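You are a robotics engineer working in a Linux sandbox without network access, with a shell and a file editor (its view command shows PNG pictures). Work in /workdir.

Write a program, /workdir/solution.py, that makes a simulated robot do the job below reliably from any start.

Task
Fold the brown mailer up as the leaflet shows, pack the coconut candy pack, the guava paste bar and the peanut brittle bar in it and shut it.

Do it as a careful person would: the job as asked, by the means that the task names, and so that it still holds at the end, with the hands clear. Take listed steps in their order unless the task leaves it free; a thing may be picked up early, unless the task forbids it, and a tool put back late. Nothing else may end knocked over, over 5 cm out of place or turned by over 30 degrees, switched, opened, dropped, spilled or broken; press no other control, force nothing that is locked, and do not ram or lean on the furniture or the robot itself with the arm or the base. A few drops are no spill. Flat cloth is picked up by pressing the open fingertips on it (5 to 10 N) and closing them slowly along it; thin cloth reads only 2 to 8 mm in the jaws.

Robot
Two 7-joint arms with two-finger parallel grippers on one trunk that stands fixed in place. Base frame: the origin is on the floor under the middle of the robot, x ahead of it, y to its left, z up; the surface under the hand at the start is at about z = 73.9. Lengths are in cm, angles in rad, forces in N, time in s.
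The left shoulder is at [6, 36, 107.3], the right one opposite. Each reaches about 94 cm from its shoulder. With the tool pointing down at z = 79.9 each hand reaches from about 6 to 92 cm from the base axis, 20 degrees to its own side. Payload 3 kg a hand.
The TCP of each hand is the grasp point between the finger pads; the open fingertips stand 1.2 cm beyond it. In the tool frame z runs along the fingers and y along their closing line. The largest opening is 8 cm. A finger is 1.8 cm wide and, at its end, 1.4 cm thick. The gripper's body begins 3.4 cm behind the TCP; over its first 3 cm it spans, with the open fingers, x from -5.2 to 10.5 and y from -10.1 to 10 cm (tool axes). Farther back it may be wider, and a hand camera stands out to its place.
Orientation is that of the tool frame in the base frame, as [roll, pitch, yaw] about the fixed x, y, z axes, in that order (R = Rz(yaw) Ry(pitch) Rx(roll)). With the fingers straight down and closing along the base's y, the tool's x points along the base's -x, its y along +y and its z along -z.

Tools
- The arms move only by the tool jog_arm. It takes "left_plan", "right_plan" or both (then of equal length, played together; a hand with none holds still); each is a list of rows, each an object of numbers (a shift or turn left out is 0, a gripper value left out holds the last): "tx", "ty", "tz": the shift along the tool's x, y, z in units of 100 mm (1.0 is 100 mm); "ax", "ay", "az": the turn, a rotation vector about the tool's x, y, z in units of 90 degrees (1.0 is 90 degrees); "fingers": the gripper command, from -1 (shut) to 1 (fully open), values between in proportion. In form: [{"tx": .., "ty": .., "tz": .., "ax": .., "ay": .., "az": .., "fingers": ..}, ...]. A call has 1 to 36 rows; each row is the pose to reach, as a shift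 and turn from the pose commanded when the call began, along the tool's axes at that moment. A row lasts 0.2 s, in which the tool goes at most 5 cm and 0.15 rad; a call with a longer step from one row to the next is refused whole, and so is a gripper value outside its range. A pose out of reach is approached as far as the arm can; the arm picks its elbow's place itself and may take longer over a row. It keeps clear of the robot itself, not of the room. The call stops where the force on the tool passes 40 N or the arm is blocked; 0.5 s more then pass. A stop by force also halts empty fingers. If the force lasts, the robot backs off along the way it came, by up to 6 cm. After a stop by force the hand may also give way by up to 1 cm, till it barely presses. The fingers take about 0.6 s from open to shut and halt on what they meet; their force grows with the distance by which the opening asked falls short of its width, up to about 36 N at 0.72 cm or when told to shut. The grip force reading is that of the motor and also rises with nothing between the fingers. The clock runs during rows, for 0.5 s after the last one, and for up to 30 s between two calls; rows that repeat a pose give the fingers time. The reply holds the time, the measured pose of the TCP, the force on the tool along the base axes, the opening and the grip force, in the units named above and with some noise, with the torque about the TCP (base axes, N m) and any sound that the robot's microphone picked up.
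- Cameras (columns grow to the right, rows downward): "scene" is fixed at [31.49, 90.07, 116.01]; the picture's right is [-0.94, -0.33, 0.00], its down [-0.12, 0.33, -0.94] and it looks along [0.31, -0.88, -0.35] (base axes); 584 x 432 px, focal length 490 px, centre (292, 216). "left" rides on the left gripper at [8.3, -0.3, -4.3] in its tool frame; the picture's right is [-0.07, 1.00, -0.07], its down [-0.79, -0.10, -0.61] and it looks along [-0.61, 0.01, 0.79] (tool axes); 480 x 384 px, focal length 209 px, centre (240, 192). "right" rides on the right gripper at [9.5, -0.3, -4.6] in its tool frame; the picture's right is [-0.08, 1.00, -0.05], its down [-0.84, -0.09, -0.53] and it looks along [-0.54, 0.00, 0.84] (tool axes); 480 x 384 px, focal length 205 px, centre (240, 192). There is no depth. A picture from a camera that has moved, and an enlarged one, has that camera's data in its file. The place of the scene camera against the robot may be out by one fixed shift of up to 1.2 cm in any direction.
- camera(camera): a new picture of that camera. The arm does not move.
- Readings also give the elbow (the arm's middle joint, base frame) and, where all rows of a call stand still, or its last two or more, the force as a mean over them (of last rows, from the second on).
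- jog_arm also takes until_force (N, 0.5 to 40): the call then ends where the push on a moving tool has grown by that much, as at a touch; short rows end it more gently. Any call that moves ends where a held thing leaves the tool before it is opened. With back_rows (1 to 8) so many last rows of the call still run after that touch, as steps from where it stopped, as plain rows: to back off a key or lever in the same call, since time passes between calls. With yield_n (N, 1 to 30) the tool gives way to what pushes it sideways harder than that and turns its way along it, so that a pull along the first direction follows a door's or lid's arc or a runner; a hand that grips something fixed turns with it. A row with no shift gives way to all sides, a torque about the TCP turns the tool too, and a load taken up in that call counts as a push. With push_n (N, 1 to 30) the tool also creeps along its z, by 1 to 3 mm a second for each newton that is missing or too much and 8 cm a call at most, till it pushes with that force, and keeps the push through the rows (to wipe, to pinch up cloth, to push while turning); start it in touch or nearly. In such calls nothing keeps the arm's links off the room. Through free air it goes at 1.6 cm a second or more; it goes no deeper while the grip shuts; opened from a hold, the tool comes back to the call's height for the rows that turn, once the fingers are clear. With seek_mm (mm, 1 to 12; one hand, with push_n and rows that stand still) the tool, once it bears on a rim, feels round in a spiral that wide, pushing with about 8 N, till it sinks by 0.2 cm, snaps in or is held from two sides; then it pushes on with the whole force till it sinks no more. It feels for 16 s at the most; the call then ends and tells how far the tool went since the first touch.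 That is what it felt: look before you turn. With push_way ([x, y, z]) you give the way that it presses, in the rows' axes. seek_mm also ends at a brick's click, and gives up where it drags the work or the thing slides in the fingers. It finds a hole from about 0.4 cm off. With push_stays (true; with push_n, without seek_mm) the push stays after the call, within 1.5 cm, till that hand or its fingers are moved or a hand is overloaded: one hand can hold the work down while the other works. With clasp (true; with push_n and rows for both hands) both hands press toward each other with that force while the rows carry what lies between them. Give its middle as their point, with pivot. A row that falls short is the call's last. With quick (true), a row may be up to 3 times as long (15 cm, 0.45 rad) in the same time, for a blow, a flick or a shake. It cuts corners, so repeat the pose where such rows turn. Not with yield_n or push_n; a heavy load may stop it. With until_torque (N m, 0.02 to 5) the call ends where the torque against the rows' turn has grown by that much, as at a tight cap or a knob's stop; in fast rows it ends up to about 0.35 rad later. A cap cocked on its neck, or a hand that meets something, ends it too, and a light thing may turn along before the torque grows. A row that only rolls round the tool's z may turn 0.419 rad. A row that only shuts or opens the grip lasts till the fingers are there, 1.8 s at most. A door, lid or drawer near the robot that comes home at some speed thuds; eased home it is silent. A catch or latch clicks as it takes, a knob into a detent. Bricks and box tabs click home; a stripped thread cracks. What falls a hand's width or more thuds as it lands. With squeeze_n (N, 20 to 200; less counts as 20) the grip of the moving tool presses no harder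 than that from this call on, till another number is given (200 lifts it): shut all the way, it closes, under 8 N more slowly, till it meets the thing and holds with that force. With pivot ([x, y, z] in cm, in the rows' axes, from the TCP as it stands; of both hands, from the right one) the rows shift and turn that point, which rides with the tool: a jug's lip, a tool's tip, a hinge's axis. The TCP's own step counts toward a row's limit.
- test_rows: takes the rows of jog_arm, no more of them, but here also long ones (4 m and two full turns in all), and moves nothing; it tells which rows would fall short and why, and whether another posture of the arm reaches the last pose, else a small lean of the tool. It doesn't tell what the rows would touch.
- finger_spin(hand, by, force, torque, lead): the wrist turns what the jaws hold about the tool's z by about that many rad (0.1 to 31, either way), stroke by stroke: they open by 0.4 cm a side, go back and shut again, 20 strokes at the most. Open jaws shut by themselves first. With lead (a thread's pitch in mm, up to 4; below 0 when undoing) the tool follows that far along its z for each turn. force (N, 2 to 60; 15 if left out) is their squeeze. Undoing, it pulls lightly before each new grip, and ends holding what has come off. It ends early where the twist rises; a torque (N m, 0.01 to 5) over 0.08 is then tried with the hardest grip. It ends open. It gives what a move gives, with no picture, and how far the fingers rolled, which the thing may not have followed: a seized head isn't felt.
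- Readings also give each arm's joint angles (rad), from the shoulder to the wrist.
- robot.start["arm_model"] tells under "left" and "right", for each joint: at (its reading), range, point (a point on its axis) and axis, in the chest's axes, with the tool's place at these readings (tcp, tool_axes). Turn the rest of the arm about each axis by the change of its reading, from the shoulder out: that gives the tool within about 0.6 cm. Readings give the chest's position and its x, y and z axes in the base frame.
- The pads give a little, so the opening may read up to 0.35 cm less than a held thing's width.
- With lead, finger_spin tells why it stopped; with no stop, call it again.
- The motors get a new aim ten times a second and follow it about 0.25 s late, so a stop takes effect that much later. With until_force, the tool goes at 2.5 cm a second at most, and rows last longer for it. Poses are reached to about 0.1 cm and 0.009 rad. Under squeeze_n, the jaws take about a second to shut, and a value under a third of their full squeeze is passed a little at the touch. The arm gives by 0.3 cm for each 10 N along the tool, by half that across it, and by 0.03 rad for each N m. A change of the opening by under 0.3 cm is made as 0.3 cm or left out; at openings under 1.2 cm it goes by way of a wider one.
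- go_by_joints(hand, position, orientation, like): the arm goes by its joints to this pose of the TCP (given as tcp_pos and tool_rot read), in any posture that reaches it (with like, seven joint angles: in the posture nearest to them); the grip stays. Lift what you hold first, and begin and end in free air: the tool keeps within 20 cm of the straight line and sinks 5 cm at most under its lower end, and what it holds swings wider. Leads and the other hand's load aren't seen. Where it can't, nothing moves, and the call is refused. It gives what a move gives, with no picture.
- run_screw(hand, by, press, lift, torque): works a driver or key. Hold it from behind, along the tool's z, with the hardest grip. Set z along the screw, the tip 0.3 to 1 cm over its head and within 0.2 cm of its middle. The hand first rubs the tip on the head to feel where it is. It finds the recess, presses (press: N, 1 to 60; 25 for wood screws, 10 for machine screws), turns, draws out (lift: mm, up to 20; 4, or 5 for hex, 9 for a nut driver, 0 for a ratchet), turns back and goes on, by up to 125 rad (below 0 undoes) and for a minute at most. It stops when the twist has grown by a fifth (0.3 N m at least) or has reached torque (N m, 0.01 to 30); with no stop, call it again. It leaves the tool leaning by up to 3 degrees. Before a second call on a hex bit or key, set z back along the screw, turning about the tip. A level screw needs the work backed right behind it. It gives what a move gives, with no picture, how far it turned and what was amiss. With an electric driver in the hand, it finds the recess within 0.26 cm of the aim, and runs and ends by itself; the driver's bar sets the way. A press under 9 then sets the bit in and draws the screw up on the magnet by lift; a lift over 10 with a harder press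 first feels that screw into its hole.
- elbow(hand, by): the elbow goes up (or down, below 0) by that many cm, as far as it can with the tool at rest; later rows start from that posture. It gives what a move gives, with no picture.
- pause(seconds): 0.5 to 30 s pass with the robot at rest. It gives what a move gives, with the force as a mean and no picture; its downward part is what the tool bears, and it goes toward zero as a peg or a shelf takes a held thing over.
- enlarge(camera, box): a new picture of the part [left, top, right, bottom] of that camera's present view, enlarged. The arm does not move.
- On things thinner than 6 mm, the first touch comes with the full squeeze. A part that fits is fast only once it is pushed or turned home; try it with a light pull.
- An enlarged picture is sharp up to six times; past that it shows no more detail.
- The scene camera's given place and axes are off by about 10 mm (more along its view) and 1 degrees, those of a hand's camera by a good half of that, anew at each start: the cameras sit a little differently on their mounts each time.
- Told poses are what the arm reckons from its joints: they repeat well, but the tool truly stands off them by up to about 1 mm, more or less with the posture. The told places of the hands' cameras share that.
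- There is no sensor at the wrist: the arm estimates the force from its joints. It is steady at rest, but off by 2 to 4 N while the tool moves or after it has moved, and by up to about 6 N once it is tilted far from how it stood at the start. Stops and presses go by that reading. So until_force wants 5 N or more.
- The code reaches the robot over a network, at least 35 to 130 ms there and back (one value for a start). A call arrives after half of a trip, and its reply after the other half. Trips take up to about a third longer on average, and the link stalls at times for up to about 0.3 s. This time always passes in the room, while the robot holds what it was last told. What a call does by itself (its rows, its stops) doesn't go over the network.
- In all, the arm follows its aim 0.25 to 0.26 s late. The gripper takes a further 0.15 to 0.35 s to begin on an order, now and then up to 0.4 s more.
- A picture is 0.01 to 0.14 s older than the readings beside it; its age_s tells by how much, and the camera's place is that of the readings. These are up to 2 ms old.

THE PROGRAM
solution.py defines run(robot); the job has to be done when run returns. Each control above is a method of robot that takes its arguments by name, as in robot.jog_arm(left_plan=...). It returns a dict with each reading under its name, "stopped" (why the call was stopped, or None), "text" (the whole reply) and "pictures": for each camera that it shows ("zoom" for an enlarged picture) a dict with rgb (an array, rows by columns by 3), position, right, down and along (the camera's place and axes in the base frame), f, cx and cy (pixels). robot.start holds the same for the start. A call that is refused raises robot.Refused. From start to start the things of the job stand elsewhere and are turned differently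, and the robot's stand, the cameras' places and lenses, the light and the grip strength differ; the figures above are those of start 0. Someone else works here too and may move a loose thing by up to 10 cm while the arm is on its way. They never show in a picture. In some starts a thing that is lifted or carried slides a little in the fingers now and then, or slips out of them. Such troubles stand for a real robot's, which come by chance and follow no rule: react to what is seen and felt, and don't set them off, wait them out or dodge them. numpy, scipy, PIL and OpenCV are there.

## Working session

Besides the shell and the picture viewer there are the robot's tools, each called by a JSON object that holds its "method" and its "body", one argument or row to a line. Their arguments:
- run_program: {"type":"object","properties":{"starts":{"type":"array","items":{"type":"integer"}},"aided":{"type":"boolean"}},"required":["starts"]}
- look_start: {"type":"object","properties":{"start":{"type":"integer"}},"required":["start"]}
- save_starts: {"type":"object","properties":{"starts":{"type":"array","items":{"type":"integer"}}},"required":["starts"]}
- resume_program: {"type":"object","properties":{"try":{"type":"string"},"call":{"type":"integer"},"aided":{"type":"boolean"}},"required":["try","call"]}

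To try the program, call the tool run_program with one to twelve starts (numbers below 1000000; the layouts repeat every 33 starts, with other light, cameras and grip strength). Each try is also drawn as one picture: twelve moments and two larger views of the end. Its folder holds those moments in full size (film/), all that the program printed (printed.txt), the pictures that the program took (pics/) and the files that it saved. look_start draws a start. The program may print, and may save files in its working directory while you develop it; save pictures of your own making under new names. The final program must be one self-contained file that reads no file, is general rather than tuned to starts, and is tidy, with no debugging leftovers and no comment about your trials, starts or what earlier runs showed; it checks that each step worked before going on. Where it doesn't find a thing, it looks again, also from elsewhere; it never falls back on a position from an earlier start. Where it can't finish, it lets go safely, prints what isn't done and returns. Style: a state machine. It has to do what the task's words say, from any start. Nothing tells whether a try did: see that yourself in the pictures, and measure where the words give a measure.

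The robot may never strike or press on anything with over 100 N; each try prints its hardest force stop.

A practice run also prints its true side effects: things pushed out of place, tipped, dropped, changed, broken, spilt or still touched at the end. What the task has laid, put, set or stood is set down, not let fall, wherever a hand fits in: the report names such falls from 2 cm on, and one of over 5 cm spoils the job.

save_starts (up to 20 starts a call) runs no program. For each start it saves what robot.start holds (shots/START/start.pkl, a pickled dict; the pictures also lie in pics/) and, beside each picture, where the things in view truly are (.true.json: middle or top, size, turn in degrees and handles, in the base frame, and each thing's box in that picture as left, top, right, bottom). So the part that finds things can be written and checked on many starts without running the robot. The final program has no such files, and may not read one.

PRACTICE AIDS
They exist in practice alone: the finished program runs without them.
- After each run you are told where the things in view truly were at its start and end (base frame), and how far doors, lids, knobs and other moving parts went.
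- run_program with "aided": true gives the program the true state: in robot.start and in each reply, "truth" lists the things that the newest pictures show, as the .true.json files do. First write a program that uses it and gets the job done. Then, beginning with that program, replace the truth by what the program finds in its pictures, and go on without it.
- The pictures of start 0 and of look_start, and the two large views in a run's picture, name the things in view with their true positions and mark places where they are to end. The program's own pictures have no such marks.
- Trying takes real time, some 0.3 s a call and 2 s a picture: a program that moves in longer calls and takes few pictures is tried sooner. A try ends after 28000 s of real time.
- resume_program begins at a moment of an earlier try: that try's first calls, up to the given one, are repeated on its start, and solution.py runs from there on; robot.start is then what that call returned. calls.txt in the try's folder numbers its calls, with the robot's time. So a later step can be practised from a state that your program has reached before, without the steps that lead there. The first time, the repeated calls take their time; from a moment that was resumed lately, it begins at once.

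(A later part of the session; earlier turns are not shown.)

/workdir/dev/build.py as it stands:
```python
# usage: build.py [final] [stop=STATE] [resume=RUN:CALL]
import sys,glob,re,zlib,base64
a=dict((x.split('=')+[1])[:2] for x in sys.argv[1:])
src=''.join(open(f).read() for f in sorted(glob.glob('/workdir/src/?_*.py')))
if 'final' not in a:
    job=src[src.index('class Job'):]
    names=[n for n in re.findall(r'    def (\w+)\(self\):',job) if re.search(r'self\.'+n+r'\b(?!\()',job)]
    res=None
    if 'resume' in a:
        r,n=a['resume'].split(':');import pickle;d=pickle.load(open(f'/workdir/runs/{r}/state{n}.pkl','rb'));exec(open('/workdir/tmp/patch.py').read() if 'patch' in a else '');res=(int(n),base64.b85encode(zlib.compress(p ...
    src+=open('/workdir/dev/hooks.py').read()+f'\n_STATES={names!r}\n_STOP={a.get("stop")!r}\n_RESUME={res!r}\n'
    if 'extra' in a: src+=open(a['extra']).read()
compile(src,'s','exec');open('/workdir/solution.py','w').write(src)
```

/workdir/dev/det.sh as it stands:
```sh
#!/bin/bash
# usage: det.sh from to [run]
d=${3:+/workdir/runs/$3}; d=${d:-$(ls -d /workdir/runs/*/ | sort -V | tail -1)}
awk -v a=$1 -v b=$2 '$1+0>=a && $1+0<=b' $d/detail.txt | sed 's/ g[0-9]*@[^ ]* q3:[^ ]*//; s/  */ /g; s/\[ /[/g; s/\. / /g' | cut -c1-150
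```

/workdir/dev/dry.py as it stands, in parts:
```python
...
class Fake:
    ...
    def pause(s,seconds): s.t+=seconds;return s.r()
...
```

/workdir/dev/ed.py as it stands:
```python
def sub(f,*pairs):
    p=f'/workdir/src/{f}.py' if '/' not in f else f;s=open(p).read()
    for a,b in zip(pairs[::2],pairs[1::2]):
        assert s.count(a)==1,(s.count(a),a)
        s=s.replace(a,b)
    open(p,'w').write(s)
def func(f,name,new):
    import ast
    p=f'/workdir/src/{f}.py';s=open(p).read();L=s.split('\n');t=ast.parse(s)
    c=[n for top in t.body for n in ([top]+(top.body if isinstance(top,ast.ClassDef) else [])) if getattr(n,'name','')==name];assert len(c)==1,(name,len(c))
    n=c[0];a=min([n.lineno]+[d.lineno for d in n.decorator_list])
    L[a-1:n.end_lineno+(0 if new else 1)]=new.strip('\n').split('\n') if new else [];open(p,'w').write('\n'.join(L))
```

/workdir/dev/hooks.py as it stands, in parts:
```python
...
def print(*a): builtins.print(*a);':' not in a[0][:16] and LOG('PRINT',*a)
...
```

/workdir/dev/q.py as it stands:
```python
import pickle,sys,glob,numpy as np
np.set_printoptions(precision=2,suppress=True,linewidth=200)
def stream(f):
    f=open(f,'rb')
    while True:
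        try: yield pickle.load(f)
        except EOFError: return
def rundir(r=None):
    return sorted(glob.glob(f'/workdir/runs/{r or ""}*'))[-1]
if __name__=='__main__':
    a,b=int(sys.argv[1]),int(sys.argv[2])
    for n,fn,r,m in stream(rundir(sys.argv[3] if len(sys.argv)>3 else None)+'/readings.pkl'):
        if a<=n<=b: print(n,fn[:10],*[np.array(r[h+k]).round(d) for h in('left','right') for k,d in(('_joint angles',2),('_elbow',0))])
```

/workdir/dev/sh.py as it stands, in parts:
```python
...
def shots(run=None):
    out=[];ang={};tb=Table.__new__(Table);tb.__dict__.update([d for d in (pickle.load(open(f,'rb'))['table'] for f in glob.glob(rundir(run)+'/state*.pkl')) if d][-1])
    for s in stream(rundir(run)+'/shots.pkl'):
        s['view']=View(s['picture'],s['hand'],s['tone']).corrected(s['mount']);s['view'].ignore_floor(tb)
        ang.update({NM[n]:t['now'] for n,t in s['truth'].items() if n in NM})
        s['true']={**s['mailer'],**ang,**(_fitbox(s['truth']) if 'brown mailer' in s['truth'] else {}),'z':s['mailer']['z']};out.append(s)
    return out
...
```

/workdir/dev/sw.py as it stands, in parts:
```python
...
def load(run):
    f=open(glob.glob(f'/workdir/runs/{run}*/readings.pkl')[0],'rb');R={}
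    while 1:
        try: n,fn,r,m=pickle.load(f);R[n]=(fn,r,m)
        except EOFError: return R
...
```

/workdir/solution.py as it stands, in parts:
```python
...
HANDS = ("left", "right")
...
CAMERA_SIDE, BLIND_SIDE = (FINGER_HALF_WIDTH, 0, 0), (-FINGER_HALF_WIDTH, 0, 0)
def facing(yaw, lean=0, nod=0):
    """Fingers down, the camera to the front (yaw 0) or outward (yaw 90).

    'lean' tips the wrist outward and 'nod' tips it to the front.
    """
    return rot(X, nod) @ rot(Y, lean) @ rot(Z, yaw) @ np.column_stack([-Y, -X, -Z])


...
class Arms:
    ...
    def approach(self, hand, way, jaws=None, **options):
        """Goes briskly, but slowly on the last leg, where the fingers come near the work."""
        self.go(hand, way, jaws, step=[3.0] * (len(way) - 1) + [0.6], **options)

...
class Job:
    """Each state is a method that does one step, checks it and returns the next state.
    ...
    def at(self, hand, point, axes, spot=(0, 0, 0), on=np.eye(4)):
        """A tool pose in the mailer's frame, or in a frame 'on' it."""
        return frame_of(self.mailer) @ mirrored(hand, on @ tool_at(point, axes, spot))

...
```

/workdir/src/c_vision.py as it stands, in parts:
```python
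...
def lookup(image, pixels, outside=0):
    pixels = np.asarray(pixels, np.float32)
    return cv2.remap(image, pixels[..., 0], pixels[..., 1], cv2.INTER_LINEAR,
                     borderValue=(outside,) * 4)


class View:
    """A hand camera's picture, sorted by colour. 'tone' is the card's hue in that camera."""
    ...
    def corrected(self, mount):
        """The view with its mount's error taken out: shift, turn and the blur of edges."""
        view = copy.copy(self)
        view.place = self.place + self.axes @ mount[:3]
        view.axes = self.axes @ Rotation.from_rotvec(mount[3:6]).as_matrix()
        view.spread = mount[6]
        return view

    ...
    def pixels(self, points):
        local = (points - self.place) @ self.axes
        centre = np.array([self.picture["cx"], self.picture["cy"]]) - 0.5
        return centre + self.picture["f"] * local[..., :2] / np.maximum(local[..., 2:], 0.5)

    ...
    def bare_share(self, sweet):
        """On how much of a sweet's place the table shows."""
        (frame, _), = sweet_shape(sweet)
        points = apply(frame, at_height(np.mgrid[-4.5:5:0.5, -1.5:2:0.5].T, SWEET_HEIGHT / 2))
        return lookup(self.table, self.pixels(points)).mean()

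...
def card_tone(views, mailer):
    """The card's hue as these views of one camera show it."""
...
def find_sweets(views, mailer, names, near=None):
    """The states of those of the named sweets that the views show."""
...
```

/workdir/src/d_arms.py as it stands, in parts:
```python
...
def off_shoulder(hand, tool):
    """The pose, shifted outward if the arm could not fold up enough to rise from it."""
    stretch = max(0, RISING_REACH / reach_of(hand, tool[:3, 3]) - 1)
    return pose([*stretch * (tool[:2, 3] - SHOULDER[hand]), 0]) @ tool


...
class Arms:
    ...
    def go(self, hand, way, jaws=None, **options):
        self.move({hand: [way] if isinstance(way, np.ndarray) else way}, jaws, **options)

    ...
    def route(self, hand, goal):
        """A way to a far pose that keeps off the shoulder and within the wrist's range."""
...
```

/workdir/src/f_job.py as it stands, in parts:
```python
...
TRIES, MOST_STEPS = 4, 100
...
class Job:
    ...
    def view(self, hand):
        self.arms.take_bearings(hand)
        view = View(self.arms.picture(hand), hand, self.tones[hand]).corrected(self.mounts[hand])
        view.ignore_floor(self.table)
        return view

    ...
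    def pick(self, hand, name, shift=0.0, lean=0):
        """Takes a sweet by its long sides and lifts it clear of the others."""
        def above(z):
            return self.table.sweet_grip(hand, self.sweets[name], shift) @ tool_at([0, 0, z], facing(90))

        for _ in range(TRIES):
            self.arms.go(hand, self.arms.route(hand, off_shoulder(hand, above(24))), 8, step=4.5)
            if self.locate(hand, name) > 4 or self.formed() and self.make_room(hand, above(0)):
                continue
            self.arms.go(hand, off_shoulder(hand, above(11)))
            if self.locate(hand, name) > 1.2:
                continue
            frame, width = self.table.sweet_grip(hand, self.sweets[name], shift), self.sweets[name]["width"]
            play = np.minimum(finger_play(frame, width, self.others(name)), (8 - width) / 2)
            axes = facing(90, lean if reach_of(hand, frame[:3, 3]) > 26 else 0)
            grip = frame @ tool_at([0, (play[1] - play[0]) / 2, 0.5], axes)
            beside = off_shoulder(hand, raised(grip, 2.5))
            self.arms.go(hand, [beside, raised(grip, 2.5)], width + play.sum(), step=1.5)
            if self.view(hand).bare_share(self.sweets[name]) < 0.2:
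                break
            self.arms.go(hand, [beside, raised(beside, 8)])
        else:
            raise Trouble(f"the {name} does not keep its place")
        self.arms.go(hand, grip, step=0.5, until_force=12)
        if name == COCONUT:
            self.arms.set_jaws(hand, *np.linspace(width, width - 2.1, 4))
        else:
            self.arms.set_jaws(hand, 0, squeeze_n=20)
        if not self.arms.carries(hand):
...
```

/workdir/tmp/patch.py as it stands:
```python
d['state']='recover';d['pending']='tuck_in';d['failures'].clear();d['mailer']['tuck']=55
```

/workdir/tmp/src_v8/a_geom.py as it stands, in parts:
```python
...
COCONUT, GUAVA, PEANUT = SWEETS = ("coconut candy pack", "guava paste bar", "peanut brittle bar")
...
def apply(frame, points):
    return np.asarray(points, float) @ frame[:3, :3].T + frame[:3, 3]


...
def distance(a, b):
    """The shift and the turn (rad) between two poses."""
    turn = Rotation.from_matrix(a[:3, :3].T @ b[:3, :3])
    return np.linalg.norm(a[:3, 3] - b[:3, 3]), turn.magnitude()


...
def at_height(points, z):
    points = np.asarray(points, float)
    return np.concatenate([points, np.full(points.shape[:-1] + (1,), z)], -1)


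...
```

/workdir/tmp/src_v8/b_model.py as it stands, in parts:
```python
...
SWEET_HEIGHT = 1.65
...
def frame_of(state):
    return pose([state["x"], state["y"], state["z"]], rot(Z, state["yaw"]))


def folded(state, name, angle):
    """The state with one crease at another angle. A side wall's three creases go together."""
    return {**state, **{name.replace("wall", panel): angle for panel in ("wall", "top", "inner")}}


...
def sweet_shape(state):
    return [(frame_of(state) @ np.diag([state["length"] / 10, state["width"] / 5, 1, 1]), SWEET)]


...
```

View /workdir/tmp/a.png

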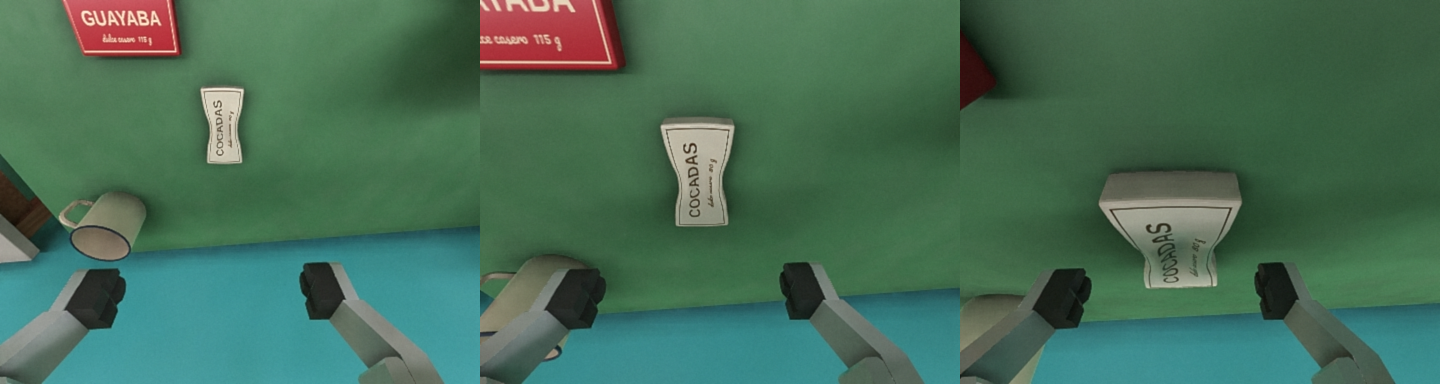

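```bash
cd /workdir && cat > tmp/t13.py <<'EOF'
import glob,pickle,numpy as np
from PIL import Image
im=np.log(np.array(Image.open('runs/122_start128/pics/325_right.png').convert('RGB')).astype(float)+4)
for nm,(x,y) in dict(top1=(175,222),top2=(235,235),top3=(245,275),end=(210,185),table=(350,180),table2=(120,250),shadow=(140,180)).items():
    p=im[y-2:y+3,x-2:x+3].mean((0,1));print(nm,round(p[0]-p[1],2),round(p[2]-p[1],2),round(p[1],2))
im=np.log(np.array(Image.open(sorted(glob.glob('runs/122_start128/pics/0*_right.png'))[2]).convert('RGB')).astype(float)+4)
r=im[...,0]-im[...,1];b=im[...,2]-im[...,1];m=(abs(r-.14)<.15)&(abs(b+.35)<.2);print('card',np.median(r[m]),np.median(b[m]))
for d in sorted(glob.glob('runs/119_*')+glob.glob('runs/121_*')):
    f=open(d+'/readings.pkl','rb');o=[]
    while 1:
        try:n,fn,r,m=pickle.load(f)
        except: break
        if fn in('pick','lay_in','park_sweet'):
            for h in('left','right'):
                if 2<r[h+'_width']<4.3 and r[h+'_grip_force']<12:o.append(f"{r[h+'_width']}/{r[h+'_grip_force']}")
    print(d[5:],*o[:7])
EOF
python3 tmp/t13.py; grep -l -i "coconut" runs/0[0-9]*/solution.py | wc -l; grep -h -o -E "linspace\(width, width - [0-9.]+, [0-9]\)|width - [0-9.]+" runs/*/solution.py | sort | uniq -c
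```

```text
top1 -0.01 -0.1 5.1
top2 -0.1 -0.15 4.84
top3 -0.09 -0.14 5.01
end -0.05 -0.17 4.54
table -0.5 -0.37 4.59
table2 -0.49 -0.38 4.47
shadow -0.47 -0.35 4.4
card 0.1823215567939549 -0.31077778724643057
119_start66 3.22/2.3 3.22/2.3 3.22/2.6 3.22/3.0
119_start68 3.64/2.5 3.8/2.0 3.8/1.5 3.8/1.6 3.72/1.3 3.72/1.5 3.72/2.1
119_start69 2.99/3.1 2.99/2.8 2.99/2.7 2.99/2.5 2.86/2.8 2.86/2.8 2.86/2.5
119_start78 3.76/1.9 3.14/2.4 3.14/2.5 3.14/2.0 3.13/2.4 3.05/2.2 3.05/2.6
119_start80 3.41/2.5 3.6/1.5 3.6/1.8 3.6/2.2
119_start83 3.17/2.5 3.17/1.7 3.17/2.3 3.17/2.6 3.17/2.4
119_start87 3.56/2.2 3.56/2.3 3.59/2.2 3.59/2.0
119_start97 3.68/2.2 3.68/2.0 3.68/2.4 3.68/2.5 3.68/2.2
121_start67
121_start81 3.42/2.4 3.42/1.6 3.42/2.7 3.42/2.0
121_start87
121_start88
121_start91 4.25/2.3 3.54/2.0 3.54/2.3 3.54/3.0 3.54/2.7
121_start94 3.51/2.1 3.51/2.2 3.51/2.2 3.51/2.1
121_start95 3.16/1.9 3.16/2.2 3.16/2.5 3.16/2.1
121_start96 3.65/2.7 3.65/1.5 3.65/2.0 3.65/2.8 3.65/2.0
30
     86 linspace(width, width - 2.1, 4)
```

```bash
cd /workdir && cat > tmp/t14.py <<'EOF'
import glob,pickle,json
from PIL import Image
exec(''.join(open(f).read() for f in sorted(glob.glob('/workdir/src/?_*.py'))))
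def pic(f): return {**json.load(open(f[:-3]+'json')),'rgb':np.array(Image.open(f).convert('RGB')),'fingers':[]}
d='runs/122_start128/pics/'
fs=sorted(glob.glob(d+'0*_right.png'))[1:4]
tone=card_tone([View(pic(f),'right') for f in fs],dict(x=54.1,y=-3.7,z=74.85,yaw=22));print(tone)
m=dict(x=46.8,y=-1.7,z=74.85,yaw=-90,front=90,back=90,lid=-49);m=folded(folded(m,'left wall',90),'right wall',90)
s=None;out=[]
for n in (321,323,325):
    v=View(pic(d+f'{n}_right.png'),'right',tone)
    if n<325: s=find_sweets([v],m,[COCONUT])[COCONUT];print({k:round(float(x),2) for k,x in s.items()})
    print(n,v.bare_share(s));out.append(v.table*255)
Image.fromarray(np.hstack(out).astype('u1')).save('tmp/a.png')
EOF
python3 tmp/t14.py; grep -h BARE runs/1[0-2]*/log.txt | awk '{print $3}' | sort -n | uniq | tail -12 | tr '\n' ' '
```

```text
[ 0.19119637 -0.30888462]
{'z': 74.85, 'length': 10.77, 'width': 5.35, 'x': 62.56, 'y': -40.05, 'yaw': 169.41}
321 0.0
{'z': 74.85, 'length': 10.83, 'width': 5.34, 'x': 62.57, 'y': -40.08, 'yaw': 169.33}
323 0.0
325 0.4461936
0.008 0.011 0.012 0.054 0.093 0.955 0.962 1.0 
```

View /workdir/tmp/a.png

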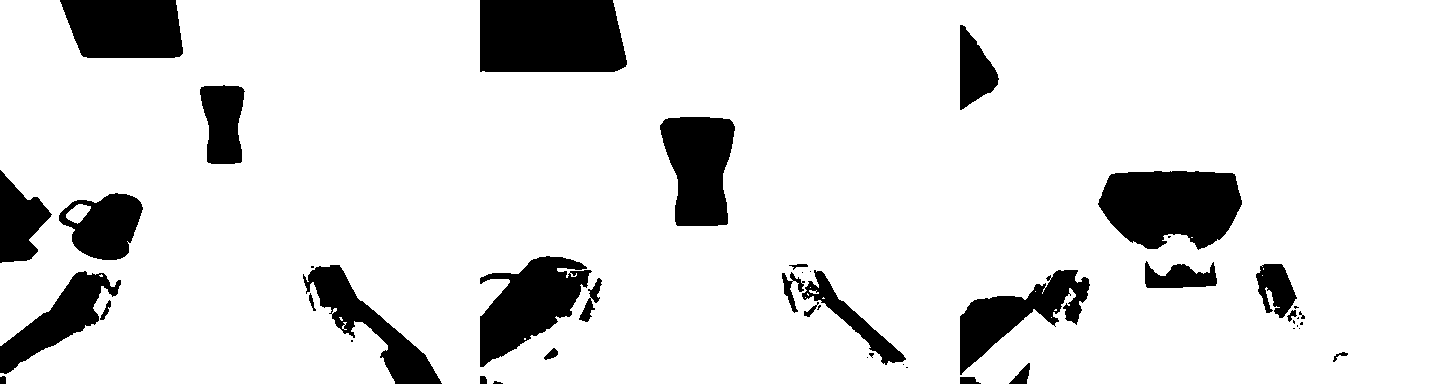

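```bash
cd /workdir && cat > tmp/e6.py <<'EOF'
import sys;sys.path.insert(0,'/workdir/dev')
from ed import *
func('c_vision','bare_share','''
    def bare_share(self, sweet):
        """How much of a sweet's place is as green as the table round it."""
        (frame, _), = sweet_shape(sweet)
        on, around = (self.pixels(apply(frame, at_height(np.mgrid[-4.5:5:0.5, -1.5:2:0.5].T * stretch, SWEET_HEIGHT / 2)))
                      for stretch in (1, [1.3, 3]))
        hues = lookup(self.red, around)[lookup(self.table, around) > 0.9]
        return np.mean(lookup(self.table, on) * (lookup(self.red, on) < np.percentile([0, *hues], 30) + 0.15))
''')
EOF
python3 tmp/e6.py; python3 tmp/t14.py; cat > tmp/t15.py <<'EOF'
import glob,pickle
exec(''.join(open(f).read() for f in sorted(glob.glob('/workdir/src/?_*.py'))))
R=[]
for d in sorted(glob.glob('runs/11[3-9]_*')+glob.glob('runs/12[01]_*')):
    if d.endswith('120_start94'): continue
    try:f=open(d+'/shots.pkl','rb')
    except: continue
    while 1:
        try:s=pickle.load(f)
        except: break
        if s['fn'][-1]!='pick':continue
        v=View(s['picture'],s['hand'],s['tone']).corrected(s['mount']);t=s['tools'][s['hand']]
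        n,sw=min(s['sweets'].items(),key=lambda i:np.hypot(i[1]['x']-t[0,3],i[1]['y']-t[1,3]))
        F=frame_of(sw);mv=lambda a,b:{**sw,**dict(zip('xy',apply(F,[a,b,0])))}
        R.append((v.bare_share(sw),min(v.bare_share(mv(0,2.5)),v.bare_share(mv(0,-2.5))),min(v.bare_share(mv(4,0)),v.bare_share(mv(-5,0))),d[5:],s['n'],n[:3]))
print(len(R))
for k in range(3):
    print([(round(float(r[k]),2),*r[3:]) for r in sorted(R,key=lambda r:r[k],reverse=k==0)[:6]])
EOF
python3 tmp/t15.py
```

```text
[ 0.19119637 -0.30888462]
{'z': 74.85, 'length': 10.77, 'width': 5.35, 'x': 62.56, 'y': -40.05, 'yaw': 169.41}
321 0.0
{'z': 74.85, 'length': 10.83, 'width': 5.34, 'x': 62.57, 'y': -40.08, 'yaw': 169.33}
323 0.0
325 0.0
150
[(0.95, '119_start87', 328, 'pea'), (0.0, '115_start72', 58, 'gua'), (0.0, '115_start72', 271, 'coc'), (0.0, '115_start72', 290, 'gua'), (0.0, '115_start72', 309, 'pea'), (0.0, '115_start74', 36, 'coc')]
[(0.08, '119_start97', 235, 'coc'), (0.12, '115_start74', 296, 'pea'), (0.12, '120_start76', 34, 'coc'), (0.14, '115_start74', 36, 'coc'), (0.19, '119_start97', 274, 'pea'), (0.2, '118_start85', 35, 'pea')]
[(0.0, '119_start69', 50, 'gua'), (0.0, '119_start87', 289, 'coc'), (0.0, '120_start70', 53, 'gua'), (0.0, '120_start76', 254, 'coc'), (0.0, '121_start95', 33, 'gua'), (0.01, '119_start78', 52, 'gua')]
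```

```bash
cd /workdir && cat > tmp/e7.py <<'EOF'
import sys;sys.path.insert(0,'/workdir/dev')
from ed import *
sub('f_job','''        for _ in range(TRIES):
            self.arms.go(hand, self.arms.route(hand, off_shoulder(hand, above(24)))''','''        doubted = np.eye(4)
        for _ in range(TRIES):
            self.arms.go(hand, self.arms.route(hand, off_shoulder(hand, above(24)))''',
'''            if self.view(hand).bare_share(self.sweets[name]) < 0.2:
                break
''','''            if self.view(hand).bare_share(self.sweets[name]) < 0.1 or distance(frame, doubted)[0] < 0.5:
                break
            doubted = frame
''')
sub('c_vision','''        on, around = (self.pixels(apply(frame, at_height(np.mgrid[-4.5:5:0.5, -1.5:2:0.5].T * stretch, SWEET_HEIGHT / 2)))
                      for stretch in (1, [1.3, 3]))
''','''        points = at_height(np.mgrid[-4.5:5:0.5, -1.5:2:0.5].T, SWEET_HEIGHT / 2)
        on, around = (self.pixels(apply(frame, points * stretch)) for stretch in (1, [1.3, 3, 1]))
''')
EOF
python3 tmp/e7.py; python3 dev/build.py stop=tip_lid_back; python3 dev/q.py 172 192 118_start89; bash dev/det.sh 184 190 118_start89;  awk '$1>=182 && $1<=190' runs/118_start89/detail.txt | grep -o -E "^[0-9]+|g[0-9]+@[^ ]+" | tr '\n' ' '
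```

```text
172 seat_wall [-0.08  0.46  0.61  2.7  -0.59 -0.13 -0.53] [ 26.  33. 133.] [ 0.46  0.34  0.12  2.63 -0.23  0.17  0.82] [ 22. -27. 134.]
173 seat_wall [-0.09  0.46  0.62  2.7  -0.59 -0.13 -0.53] [ 26.  33. 133.] [ 0.36 -0.17  0.25  2.81  0.1   0.5   0.37] [  8. -33. 140.]
174 look [-0.09  0.46  0.62  2.7  -0.59 -0.13 -0.53] [ 26.  33. 133.] [ 0.44 -0.4   0.03  2.82  0.02  0.71 -0.59] [  2. -38. 140.]
176 pinch_rim [-0.09  0.46  0.62  2.7  -0.59 -0.13 -0.53] [ 26.  33. 133.] [ 1.    0.26 -0.16  2.62  1.62  0.28 -2.3 ] [ 16. -23. 136.]
177 pinch [-0.09  0.46  0.62  2.7  -0.59 -0.13 -0.52] [ 26.  33. 133.] [ 1.    0.26 -0.17  2.62  1.62  0.28 -2.3 ] [ 16. -23. 136.]
178 pinch [-0.09  0.46  0.62  2.7  -0.59 -0.13 -0.53] [ 26.  33. 133.] [ 1.    0.26 -0.16  2.62  1.62  0.28 -2.31] [ 16. -23. 136.]
179 let_go [-0.09  0.46  0.62  2.7  -0.59 -0.13 -0.53] [ 26.  33. 133.] [ 1.    0.26 -0.16  2.62  1.63  0.28 -2.3 ] [ 16. -23. 136.]
180 free [-1.59  0.44  2.05  2.86 -0.7   0.62 -0.21] [ 13.  46. 137.] [ 1.    0.26 -0.16  2.62  1.62  0.28 -2.3 ] [ 16. -23. 136.]
181 look [-1.67  0.53  2.16  2.72 -0.6   0.83 -0.05] [ 12.  49. 137.] [ 1.    0.26 -0.16  2.62  1.62  0.28 -2.3 ] [ 16. -23. 136.]
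182 look [-2.11  0.36  2.63  2.75 -0.26  0.73 -0.31] [  7.  42. 139.] [ 1.    0.26 -0.16  2.62  1.62  0.28 -2.3 ] [ 16. -23. 136.]
184 raise_wall [-1.11  0.74  0.99  2.75  0.92  0.21  0.43] [ 23.  55. 128.] [ 1.    0.26 -0.16  2.62  1.62  0.28 -2.3 ] [ 16. -23. 136.]
185 raise_wall [-1.11  0.74  0.99  2.75  0.92  0.21  0.43] [ 23.  55. 128.] [ 0.87  0.24 -0.34  2.46  0.86  0.87 -1.66] [ 18. -26. 136.]
186 raise_wall [-1.07  0.83  1.05  2.74  0.98  0.1   0.43] [ 25.  55. 126.] [ 0.87  0.24 -0.34  2.46  0.86  0.87 -1.65] [ 18. -26. 136.]
187 raise_wall [-1.11  0.74  1.15  2.78  1.01  0.14  0.48] [ 23.  54. 128.] [ 0.96  0.26 -0.13  2.62  1.63  0.27 -2.31] [ 16. -24. 136.]
188 raise_wall [ 0.26  0.26  0.44  2.51 -0.01  0.39  0.69] [ 20.  29. 136.] [ 0.96  0.26 -0.13  2.62  1.63  0.27 -2.31] [ 16. -24. 136.]
189 raise_wall [ 0.39  0.25  0.32  2.51 -0.22  0.4   0.89] [ 19.  28. 136.] [ 0.96  0.26 -0.13  2.62  1.63  0.27 -2.31] [ 16. -24. 136.]
190 raise_wall [ 0.37  0.24  0.32  2.53 -0.21  0.39  0.87] [ 19.  28. 136.] [ 0.96  0.26 -0.13  2.62  1.62  0.27 -2.3 ] [ 16. -24. 136.]
191 raise_wall [ 0.36  0.23  0.32  2.55 -0.2   0.38  0.85] [ 19.  28. 136.] [ 0.96  0.26 -0.13  2.62  1.62  0.27 -2.3 ] [ 16. -24. 136.]
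192 roll_wall [ 0.44  0.38  0.23  2.5  -0.32  0.28  0.95] [ 23.  26. 134.] [ 0.96  0.26 -0.13  2.62  1.62  0.27 -2.3 ] [ 16. -24. 136.]
184 raise_wall L[-27.7 -3.6 1.2]F[0 0 3]w0.0 rF[1 -2 3] [-0.09 -0.09 -0.0 -0.2]
185 raise_wall lF[0 -1 2] R[6.6 -2.3 9.8]F[0 -2 2]w0.3 [-0.16 0.56 2.7 -0.0 t27]
186 raise_wall L[-24.3 -3.5 1.2]F[-2 0 0]w0.0 rF[2 -2 1] [-0.08 0.56 2.6 -0.1 t27]
187 raise_wall L[-23.5 -3.6 3.9]F[0 0 1]w0.0 R[6.7 -5.7 5.1]F[-1 0 4]w0.3 LIW=8 LOW=15 LWT=8 [-0.17 0.04 0.1 -0.5]
188 raise_wall L[-6.5 -1.1 8.7]F[-3 -2 3]w0.0 rF[-1 -1 2] LFE=90 LIW=11 LOW=90 LWT=68 [-0.09 0.04 -0.0 -0.5]
189 raise_wall L[-6.6 -1 8.6]F[0 0 2]w2.0 rF[-2 0 1] LWT=72 [-0.12 0.02 -0.0 -0.2]
190 raise_wall L[-7.6 -1 8.6]F[0 -2 1]w3.97 rF[-2 0 2] LIW=9 [-0.12 0.02 -0.0 -0.2]
182 g29@4.9/2.9 184 g43@4.9/4.9 185 g44@4.9/4.9 186 g41@4.9/4.9 187 g39@4.9/4.9 188 g18@4.9/4.9 189 g17@4.9/4.9 190 g18@4.9/4.9 
```

{"method": "run_program", "body": {
  "starts": [122],
  "aided": true
}}

```text
start 122: the program ran to its end; ended at 461 s after 218 calls; force stops 0; side effects: sweets box front is still touched; picture: runs/123_start122/film.png
truly, at the start (base frame, cm): brown mailer middle [36.3, -12.8, 73.3], turned -91.0 degrees; coconut candy pack middle [77.0, -32.7, 74.0]; brown mailer inside top [36.7, -12.8, 73.5], turned -91.0 degrees; guava paste bar middle [44.4, 29.1, 74.0], turned -73.0 degrees; peanut brittle bar middle [50.1, -53.5, 73.9], turned -176.0 degrees; brown mailer left lid wing middle [55.1, -1.7, 73.3], turned to 0.0 degrees (shut 90.0, open 0.0); brown mailer right inner wall middle [35.7, -34.5, 73.3], turned to 0.0 degrees (shut 90.0, open 0.0); brown mailer tuck flap middle [63.8, -13.4, 73.3], turned to -0.0 degrees (shut 90.0, open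 0.0); brown mailer right wall top middle [35.8, -30.5, 73.3], turned to 0.0 degrees (shut 90.0, open 0.0); leaflet middle [77.4, 28.0, 86.4], turned -94.0 degrees; brown mailer lid middle [54.9, -13.2, 73.3], turned to -0.0 degrees (shut 90.0, open 0.0); brown mailer left back ear middle [45.8, -1.0, 73.3], turned to 0.0 degrees (shut 90.0, open 0.0); brown mailer right back ear middle [45.2, -25.0, 73.3], turned to 0.0 degrees (shut 90.0, open 0.0); brown mailer right outer wall middle [35.9, -26.4, 73.3], turned to -0.0 degrees (shut 90.0, open 0.0); brown mailer right lid wing middle [54.6, -24.7, 73.3], turned to 0.0 degrees (shut 90.0, open 0.0); brown mailer back wall middle [45.7, -13.0, 73.3], turned to -0.0 degrees (shut 90.0, open 0.0)
truly, at the end (base frame, cm): brown mailer middle [41.1, -2.1, 73.4], turned -91.0 degrees; coconut candy pack middle [77.0, -32.7, 74.0]; brown mailer inside top [41.5, -2.1, 73.5], turned -91.0 degrees; guava paste bar middle [50.0, 39.5, 74.0], turned -59.0 degrees; brown mailer right wall top middle [41.1, -11.6, 80.9], turned to 89.3 degrees (shut 90.0, open 0.0); brown mailer right inner wall middle [41.1, -11.2, 77.2], turned to 90.1 degrees (shut 90.0, open 0.0); brown mailer right outer wall middle [41.1, -11.9, 77.2], turned to 89.6 degrees (shut 90.0, open 0.0); brown mailer front wall middle [35.5, -2.0, 77.1], turned to 89.9 degrees (shut 90.0, open 0.0); brown mailer right back ear middle [44.2, -11.6, 77.0], turned to 89.5 degrees (shut 90.0, open 0.0); brown mailer back wall middle [46.8, -2.1, 77.1], turned to 89.4 degrees (shut 90.0, open 0.0); brown mailer right lid wing middle [46.8, -13.6, 86.3], turned to 0.7 degrees (shut 90.0, open 0.0); brown mailer left lid wing middle [47.0, 9.4, 86.2], turned to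 0.6 degrees (shut 90.0, open 0.0); brown mailer lid middle [47.0, -2.1, 86.3], turned to 0.1 degrees (shut 90.0, open 0.0); brown mailer left wall top middle [41.2, 7.4, 80.8], turned to 89.8 degrees (shut 90.0, open 0.0); brown mailer left inner wall middle [41.2, 7.0, 77.1], turned to 89.7 degrees (shut 90.0, open 0.0); brown mailer left outer wall middle [41.2, 7.8, 77.1], turned to 89.6 degrees (shut 90.0, open 0.0)
truly, parts that move: brown mailer left lid wing turns from 90 (shut) to 0 (open) degrees: 0 at the start, 0 to 0.7 on the way, 0.6 at the end; brown mailer right inner wall turns from 90 (shut) to 0 (open) degrees: 0 at the start, 0 to 100 on the way, 90.1 at the end; brown mailer tuck flap turns from 90 (shut) to 0 (open) degrees: -0 at the start, -0 to -0 on the way, 0 at the end; brown mailer right wall top turns from 90 (shut) to 0 (open) degrees: 0 at the start, -0.2 to 92.2 on the way, 89.3 at the end; brown mailer lid turns from 90 (shut) to 0 (open) degrees: -0 at the start, -0.4 to 3.3 on the way, 0.1 at the end; brown mailer left back ear turns from 90 (shut) to 0 (open) degrees: 0 at the start, -72.1 to 153.6 on the way, 90 at the end; brown mailer right back ear turns from 90 (shut) to 0 (open) degrees: 0 at the start, -72.1 to 155 on the way, 89.5 at the end; brown mailer right outer wall turns from 90 (shut) to 0 (open) degrees: -0 at the start, -0.3 to 90.3 on the way, 89.6 at the end
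Not done: coconut candy pack, guava paste bar, peanut brittle bar, left wing, right wing, lid.
```

```bash
cd /workdir && grep -E "^(fold_wall|tip_lid)" runs/123_start122/log.txt | cut -c1-60; sed -n '176,192p' runs/122_start122/calls.txt | tr '\n' ';'; python3 dev/build.py final; cat >> solution.py <<'EOF'


def run(robot):
    np.set_printoptions(precision=2,suppress=True,linewidth=200)
    robot.start=robot.pause(seconds=.5)
    J=Job(robot);A=J.arms;J.mailer=dict(x=41.1,y=-1.9,z=73.15,yaw=-90);hand='left'
    def show(t):
        r=A.reading;print(t,*[np.array(r[h+k]) for h in HANDS for k in('_joint angles','_elbow')],r['left_tcp_pos'],(r.get('stopped')or'')[:80])
    def under(x, z): return J.at(hand, [x, -3.6, z], facing(-90, 45), CAMERA_SIDE)
    show('start')
    a,b=J.at(hand,[24,-3,15],facing(-25)),under(27,9)
    try:
        A.approach(hand,[a,b,under(27,4)],0)
    except Trouble as t: print(A.reading['text'][:700])
    show('after')
EOF
```

```text
fold_wall #168 t351  [0.06 -0.03 0.1 0.5] 
fold_wall #189 t398  [-0.03 -0.06 -0.0 0.4] {'seat_wall': 23
tip_lid_back #218 t461  [-0.02 0.04 0.1 0.1] {'seat_wall': 2
176 376.1 s jog_arm;177 377.4 s jog_arm;178 378.7 s jog_arm;179 381.2 s jog_arm;180 382.5 s jog_arm;181 384.2 s jog_arm;182 385.5 s jog_arm;183 386.8 s jog_arm;184 388.4 s jog_arm;185 389.7 s jog_arm;186 394.7 s jog_arm;187 395.9 s jog_arm;188 398.6 s jog_arm;189 400.2 s pause;190 402.0 s jog_arm;191 404.1 s jog_arm;192 404.2 s camera;
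```

{"method": "resume_program", "body": {
  "try": "122_start122",
  "call": 201
}}

```text
start 122: the program ran to its end; ended at 432 s after 3 calls; force stops 3, the hardest at 65 N; side effects: sweets box front is still touched; picture: runs/124_start122/film.png
truly, at the start (base frame, cm): brown mailer middle [36.3, -12.8, 73.3], turned -91.0 degrees; coconut candy pack middle [77.0, -32.7, 74.0]; brown mailer inside top [36.7, -12.8, 73.5], turned -91.0 degrees; guava paste bar middle [44.4, 29.1, 74.0], turned -73.0 degrees; peanut brittle bar middle [50.1, -53.5, 73.9], turned -176.0 degrees; brown mailer left lid wing middle [55.1, -1.7, 73.3], turned to 0.0 degrees (shut 90.0, open 0.0); brown mailer right inner wall middle [35.7, -34.5, 73.3], turned to 0.0 degrees (shut 90.0, open 0.0); brown mailer tuck flap middle [63.8, -13.4, 73.3], turned to -0.0 degrees (shut 90.0, open 0.0); brown mailer right wall top middle [35.8, -30.5, 73.3], turned to 0.0 degrees (shut 90.0, open 0.0); leaflet middle [77.4, 28.0, 86.4], turned -94.0 degrees; brown mailer lid middle [54.9, -13.2, 73.3], turned to -0.0 degrees (shut 90.0, open 0.0); brown mailer left back ear middle [45.8, -1.0, 73.3], turned to 0.0 degrees (shut 90.0, open 0.0); brown mailer right back ear middle [45.2, -25.0, 73.3], turned to 0.0 degrees (shut 90.0, open 0.0); brown mailer right outer wall middle [35.9, -26.4, 73.3], turned to -0.0 degrees (shut 90.0, open 0.0); brown mailer right lid wing middle [54.6, -24.7, 73.3], turned to 0.0 degrees (shut 90.0, open 0.0); brown mailer back wall middle [45.7, -13.0, 73.3], turned to -0.0 degrees (shut 90.0, open 0.0)
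truly, at the end (base frame, cm): brown mailer middle [32.2, 33.6, 73.3], turned 90.0 degrees; coconut candy pack middle [77.0, -32.7, 74.0]; guava paste bar middle [50.0, 39.6, 74.0], turned -59.0 degrees; brown mailer left front ear middle [35.3, 24.0, 76.9], turned to 86.5 degrees (shut 90.0, open 0.0); brown mailer front wall middle [37.8, 33.7, 77.0], turned to 90.1 degrees (shut 90.0, open 0.0); brown mailer left back ear middle [29.0, 24.2, 77.0], turned to 91.8 degrees (shut 90.0, open 0.0); brown mailer left outer wall middle [32.2, 20.0, 73.3], turned to 0.0 degrees (shut 90.0, open 0.0); brown mailer back wall middle [26.4, 33.6, 77.1], turned to 89.0 degrees (shut 90.0, open 0.0); brown mailer left wall top middle [32.2, 15.9, 73.3], turned to 0.7 degrees (shut 90.0, open 0.0); brown mailer left lid wing middle [26.3, 22.1, 86.2], turned to 0.4 degrees (shut 90.0, open 0.0); brown mailer lid middle [26.3, 33.6, 86.3], turned to -0.1 degrees (shut 90.0, open 0.0); brown mailer left inner wall middle [32.2, 11.9, 73.4], turned to 0.8 degrees (shut 90.0, open 0.0); brown mailer right wall top middle [32.1, 43.2, 80.8], turned to 88.5 degrees (shut 90.0, open 0.0); brown mailer right outer wall middle [32.1, 43.5, 77.1], turned to 89.6 degrees (shut 90.0, open 0.0); brown mailer tuck flap middle [26.1, 33.6, 95.2], turned to 0.1 degrees (shut 90.0, open 0.0); brown mailer right lid wing middle [26.3, 45.1, 86.2], turned to 0.8 degrees (shut 90.0, open 0.0)
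truly, parts that move: brown mailer left lid wing turns from 90 (shut) to 0 (open) degrees: 0 at the start, 0 to 0.5 on the way, 0.4 at the end; brown mailer right inner wall turns from 90 (shut) to 0 (open) degrees: 0 at the start, 0 to 101.2 on the way, 91 at the end; brown mailer tuck flap turns from 90 (shut) to 0 (open) degrees: -0 at the start, -0 to 0.1 on the way, 0.1 at the end; brown mailer right wall top turns from 90 (shut) to 0 (open) degrees: 0 at the start, -0.2 to 91.4 on the way, 88.5 at the end; brown mailer lid turns from 90 (shut) to 0 (open) degrees: -0 at the start, -0.1 to 3.7 on the way, -0.1 at the end; brown mailer left back ear turns from 90 (shut) to 0 (open) degrees: 0 at the start, -71.8 to 156.9 on the way, 91.8 at the end; brown mailer right back ear turns from 90 (shut) to 0 (open) degrees: 0 at the start, -71.8 to 156.5 on the way, 89.5 at the end; brown mailer right outer wall turns from 90 (shut) to 0 (open) degrees: -0 at the start, -0.3 to 90.4 on the way, 89.6 at the end
start [-0.07  0.47  0.91  2.64  0.98 -0.11 -1.82] [ 25.2   30.81 133.2 ] [ 0.56 -0.39 -0.1   2.82 -0.06  0.72 -0.53] [  2.61 -39.1  139.6 ] [35.52, 5.1, 79.45] 
t: 432.4
left_tcp_pos: [37.91, 26.73, 79.56]
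left_tool_rot: [-3.135, -0.687, -1.571]
left_ft_force: [3.6, 2.4, 1.6]
left_torque: [0.47, 0.14, -0.35]
left_width: 0.29
left_grip_force: 24.2
left_joint angles: [-0.028, 0.178, 0.115, 2.77, 1.422, 0.672, 0.302]
left_elbow: [19.7, 35.39, 136.91]
right_tcp_pos: [38.05, -19.98, 95.33]
right_tool_rot: [3.14, 0.0, -2.11]
right_ft_force: [-1.7, 0.6, 0.5]
right_torque: [-0.08, -0.27, 0.19]
right_width: 8.0
right_grip_force: 0.1
right_joint angles: [0.559, -0.393, -0.103, 2.817, -0.058, 0.717, -0.525]
right_elbow: [2.61, -39.1, 139.6]
left joints allow a turn about the tool's z of: [3.84, -1.745]
chest position: [0.05, 0.02, 107.3]
chest axes: [[1.0, 0.0
after [-0.03  0.18  0.12  2.77  1.42  0.67  0.3 ] [ 19.7   35.39 136.91] [ 0.56 -0.39 -0.1   2.82 -0.06  0.72 -0.53] [  2.61 -39.1  139.6 ] [37.91, 26.73, 79.56] stopped in row 4 (left hand): the force on the tool passed its limit at 61 N (th
```

```bash
cd /workdir && python3 dev/build.py final; cat > tmp/t16.py <<'EOF'
import glob,pickle,re,numpy as np
from collections import Counter
np.set_printoptions(precision=2,suppress=True,linewidth=200)
C=Counter()
for d in sorted(glob.glob('runs/11[3-9]_*')+glob.glob('runs/12[03]_*')):
    if d.endswith('120_start94'): continue
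    try: f=open(d+'/readings.pkl','rb')
    except: continue
    log=open(d+'/log.txt').read()
    st=[(int(n),s) for s,n in re.findall(r'^(\w+) #(\d+)',log,re.M)]
    stops=[int(x) for x in re.findall(r'! (\d+) \w+ .*blocked',log)]
    while 1:
        try:n,fn,r,m=pickle.load(f)
        except: break
        if fn=='pinch_rim' and np.linalg.norm(np.subtract(r['left_tcp_pos'],r['right_tcp_pos']))<17 or n in stops:
            s=[s for k,s in st if k<n][-1];L,R=(np.array(r[h+'_joint angles']) for h in('left','right'))
            odd=L[5]<.05 or R[5]<.05
            C[s,bool(odd)]+=1
            if odd or n in stops: print(d[5:],n,s,fn,f"{m['x']:.0f},{m['y']:.0f}",'hold','L' if r['left_width']<1 else 'R',L[[2,4,5]],R[[2,4,5]],'BLOCKED'*(n in stops))
print(C)
EOF
python3 tmp/t16.py
```

```text
115_start72 158 take_front pinch_rim 38,-2 hold L [ 0.09 -0.1   0.22] [-2.01  0.69 -0.18] 
115_start72 179 fold_ears pinch_rim 38,-2 hold R [ 0.54 -0.88 -0.17] [-2.02  0.69 -0.19] 
115_start72 222 fold_wall pinch_rim 38,-2 hold L [ 0.52 -1.   -0.16] [-2.11  0.35 -0.19] 
115_start72 344 fold_wing pinch_rim 38,-2 hold R [ 1.05  0.84 -0.18] [-0.16  1.69  0.25] 
115_start74 166 fold_ears pinch_rim 42,-7 hold R [ 0.67 -0.06 -0.07] [0.37 1.47 0.22] 
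115_start74 209 fold_wall pinch_rim 42,-7 hold L [ 0.67 -0.09 -0.07] [0.05 1.48 0.27] 
115_start74 332 fold_wing pinch_rim 42,-8 hold R [ 0.73  0.59 -0.06] [-0.21  1.51  0.32] 
115_start80 156 fold_wall pinch_rim 42,-2 hold L [ 0.63 -1.91  0.  ] [-0.88  1.53  0.61] 
115_start96 130 fold_ears pinch_rim 40,-2 hold R [ 0.99  0.93 -0.09] [1.87 1.75 0.76] 
115_start96 173 fold_wall pinch_rim 40,-2 hold L [ 1.    0.94 -0.09] [ 1.12  1.06 -0.09] 
116_start96 175 fold_wall pinch_rim 40,-2 hold L [ 1.    0.94 -0.09] [ 1.12  1.11 -0.09] 
118_start67 165 fold_ears pinch_rim 46,-2 hold R [0.73 0.76 0.02] [0.29 1.26 0.21] 
118_start67 208 fold_wall pinch_rim 46,-2 hold L [0.73 0.75 0.01] [0.07 1.3  0.26] 
118_start67 330 fold_wing pinch_rim 46,-2 hold R [0.72 0.84 0.01] [0.43 1.17 0.17] 
118_start77 151 fold_ears pinch_rim 40,-2 hold R [ 0.98  0.91 -0.13] [0.09 1.62 0.22] 
118_start77 196 fold_wall pinch_rim 40,-2 hold L [ 0.99  0.92 -0.13] [-0.39  1.64  0.31] 
118_start77 321 fold_wing pinch_rim 39,-2 hold R [ 0.99  0.96 -0.12] [0.33 1.61 0.16] 
118_start84 149 fold_ears pinch_rim 44,-2 hold R [0.76 0.86 0.01] [-0.87  1.58  0.52] 
118_start84 192 fold_wall pinch_rim 44,-2 hold L [0.78 0.87 0.01] [0.66 1.18 0.11] 
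118_start84 315 fold_wing pinch_rim 44,-2 hold R [ 0.82  0.87 -0.01] [0.44 1.32 0.16] 
118_start85 151 fold_ears pinch_rim 49,3 hold L [0.18 1.01 0.33] [ 0.65 -0.05 -0.03] 
118_start85 197 fold_wall pinch_rim 50,3 hold R [0.12 0.99 0.36] [ 0.65 -0.11 -0.04] 
118_start85 318 fold_wing pinch_rim 49,3 hold L [-0.09  1.09  0.4 ] [0.58 0.85 0.02] 
118_start89 134 fold_ears pinch_rim 41,-2 hold R [ 0.61 -0.56 -0.14] [0.21 1.61 0.19] 
118_start89 176 fold_wall pinch_rim 41,-2 hold L [ 0.62 -0.59 -0.13] [-0.16  1.62  0.28] 
118_start89 300 fold_wing pinch_rim 41,-2 hold R [ 0.93  0.96 -0.12] [0.25 1.65 0.18] 
118_start93 179 fold_ears pinch_rim 46,-2 hold R [ 0.71  0.79 -0.01] [0.12 1.38 0.24] 
118_start93 223 fold_wall pinch_rim 46,-2 hold L [ 0.73  0.78 -0.01] [0.02 1.37 0.27] 
118_start93 345 fold_wing pinch_rim 46,-2 hold R [ 0.77  0.46 -0.04] [0.73 0.95 0.03] 
118_start96 176 take_front pinch_rim 45,-6 hold R [0.59 0.88 0.02] [ 1.02 -0.97  0.47] 
118_start96 211 fold_ears pinch_rim 45,-6 hold L [0.62 0.89 0.01] [-0.14  1.31  0.35] 
118_start96 376 fold_wing pinch_rim 44,-6 hold L [0.58 0.95 0.03] [0.24 1.27 0.28] 
119_start66 200 fold_ears pinch_rim 47,-2 hold R [0.69 0.83 0.04] [0.25 1.27 0.21] 
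119_start66 244 fold_wall pinch_rim 47,-1 hold L [0.69 0.82 0.04] [0.52 1.12 0.13] 
119_start66 366 fold_wing pinch_rim 47,-2 hold R [0.72 0.65 0.03] [0.04 1.32 0.27] 
119_start68 161 fold_ears pinch_rim 43,-4 hold L [0.45 1.26 0.09] [ 1.01  0.73 -0.07] 
119_start68 206 fold_wall pinch_rim 43,-4 hold R [0.38 1.27 0.12] [ 1.02  0.73 -0.07] 
119_start68 374 fold_wing pinch_rim 43,-4 hold L [ 0.79  0.77 -0.04] [0.23 1.46 0.21] 
119_start69 172 fold_ears pinch_rim 45,-10 hold R [ 0.53 -0.3  -0.05] [0.35 1.11 0.31] 
119_start69 216 fold_wall pinch_rim 45,-10 hold L [ 0.53 -0.36 -0.05] [0.23 1.15 0.33] 
119_start69 357 fold_wing pinch_rim 45,-10 hold R [ 0.55  0.49 -0.04] [0.43 1.07 0.31] 
119_start78 158 fold_ears pinch_rim 46,-1 hold R [0.74 0.71 0.  ] [-0.24  1.43  0.34] 
119_start78 201 fold_wall pinch_rim 46,-1 hold L [ 0.74  0.7  -0.  ] [-0.29  1.41  0.36] 
119_start78 323 fold_wing pinch_rim 46,-1 hold R [ 0.76  0.62 -0.01] [0.64 1.05 0.09] 
119_start80 147 fold_ears pinch_rim 41,-2 hold R [ 0.88  0.7  -0.27] [-0.53  1.45  0.46] 
119_start80 190 fold_wall pinch_rim 42,-2 hold L [ 0.88  0.67 -0.26] [-0.55  1.44  0.47] 
119_start80 315 fold_wing pinch_rim 41,-2 hold R [-0.02  1.79  0.16] [-2.23  0.13 -0.01] 
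119_start83 159 fold_ears pinch_rim 46,-2 hold R [ 0.79  0.44 -0.04] [-0.04  1.27  0.32] 
119_start83 201 fold_wall pinch_rim 46,-2 hold L [ 0.78  0.42 -0.04] [-0.18  1.29  0.35] 
119_start83 323 fold_wing pinch_rim 46,-2 hold R [0.7  0.95 0.02] [0.71 0.91 0.1 ] 
119_start87 239 fold_wall pinch_rim 46,-2 hold R [ 0.76  0.82 -0.12] [0.79 0.48 0.17] 
119_start87 376 fold_wing pinch_rim 46,-2 hold L [ 0.65  1.33 -0.05] [0.79 0.44 0.18] 
119_start97 308 fold_wing pinch_rim 46,-1 hold R [0.72 0.82 0.05] [-0.46  1.43  0.39] 
120_start68 140 take_front pinch_rim 43,-4 hold R [ 0.79  0.61 -0.05] [2.73 0.41 0.24] 
120_start68 164 fold_ears pinch_rim 43,-4 hold L [ 0.8   0.61 -0.06] [-0.18  1.51  0.3 ] 
120_start68 211 fold_wall pinch_rim 43,-4 hold R [ 0.72  0.94 -0.01] [-0.14  1.51  0.3 ] 
120_start68 343 fold_wing pinch_rim 43,-4 hold L [0.17 1.35 0.18] [ 1.07  0.8  -0.04] BLOCKED
120_start68 352 fold_wing pinch_rim 43,-4 hold L [0.17 1.33 0.18] [ 1.04  0.72 -0.09] 
120_start70 162 fold_ears pinch_rim 47,-2 hold R [0.66 0.79 0.05] [0.41 1.18 0.17] 
120_start70 207 fold_wall pinch_rim 47,-2 hold L [0.67 0.79 0.05] [0.33 1.18 0.18] 
120_start70 334 fold_wing pinch_rim 48,-2 hold R [0.17 1.22 0.23] [0.79 0.72 0.02] 
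120_start73 176 fold_ears pinch_rim 47,-2 hold L [-0.01  1.38  0.25] [0.79 0.64 0.03] 
120_start73 221 fold_wall pinch_rim 47,-2 hold R [-0.09  1.39  0.27] [0.8  0.63 0.03] 
120_start73 350 fold_wing pinch_rim 47,-3 hold L [-0.31  1.45  0.34] [0.8  0.66 0.04] 
120_start81 218 fold_ears pinch_rim 41,-2 hold R [ 0.95  0.81 -0.17] [0.15 1.34 0.28] 
120_start81 261 fold_wall pinch_rim 41,-2 hold L [ 0.96  0.8  -0.18] [0.02 1.35 0.29] 
120_start81 388 fold_wing pinch_rim 41,-2 hold R [ 0.97  0.82 -0.19] [0.3  1.33 0.24] 
120_start88 351 fold_wing pinch_rim 46,-2 hold R [0.71 0.83 0.04] [0.29 1.3  0.2 ] 
120_start90 313 fold_wing pinch_rim 45,-2 hold R [0.71 0.86 0.04] [0.39 1.27 0.18] 
120_start91 351 fold_wing pinch_rim 45,-2 hold R [0.74 0.83 0.04] [0.5  1.21 0.16] 
123_start122 148 fold_ears pinch_rim 41,-2 hold R [ 0.91  0.94 -0.12] [0.01 1.62 0.24] 
123_start122 190 fold_wall pinch_rim 41,-2 hold L [ 0.91  0.95 -0.12] [ 1.01  0.78 -0.15] 
Counter({('take_front', False): 27, ('fold_wing', True): 25, ('fold_wall', True): 23, ('fold_ears', True): 21, ('fold_ears', False): 8, ('fold_wall', False): 7, ('take_front', True): 3, ('fold_wing', False): 2, ('catch_front', False): 1})
```

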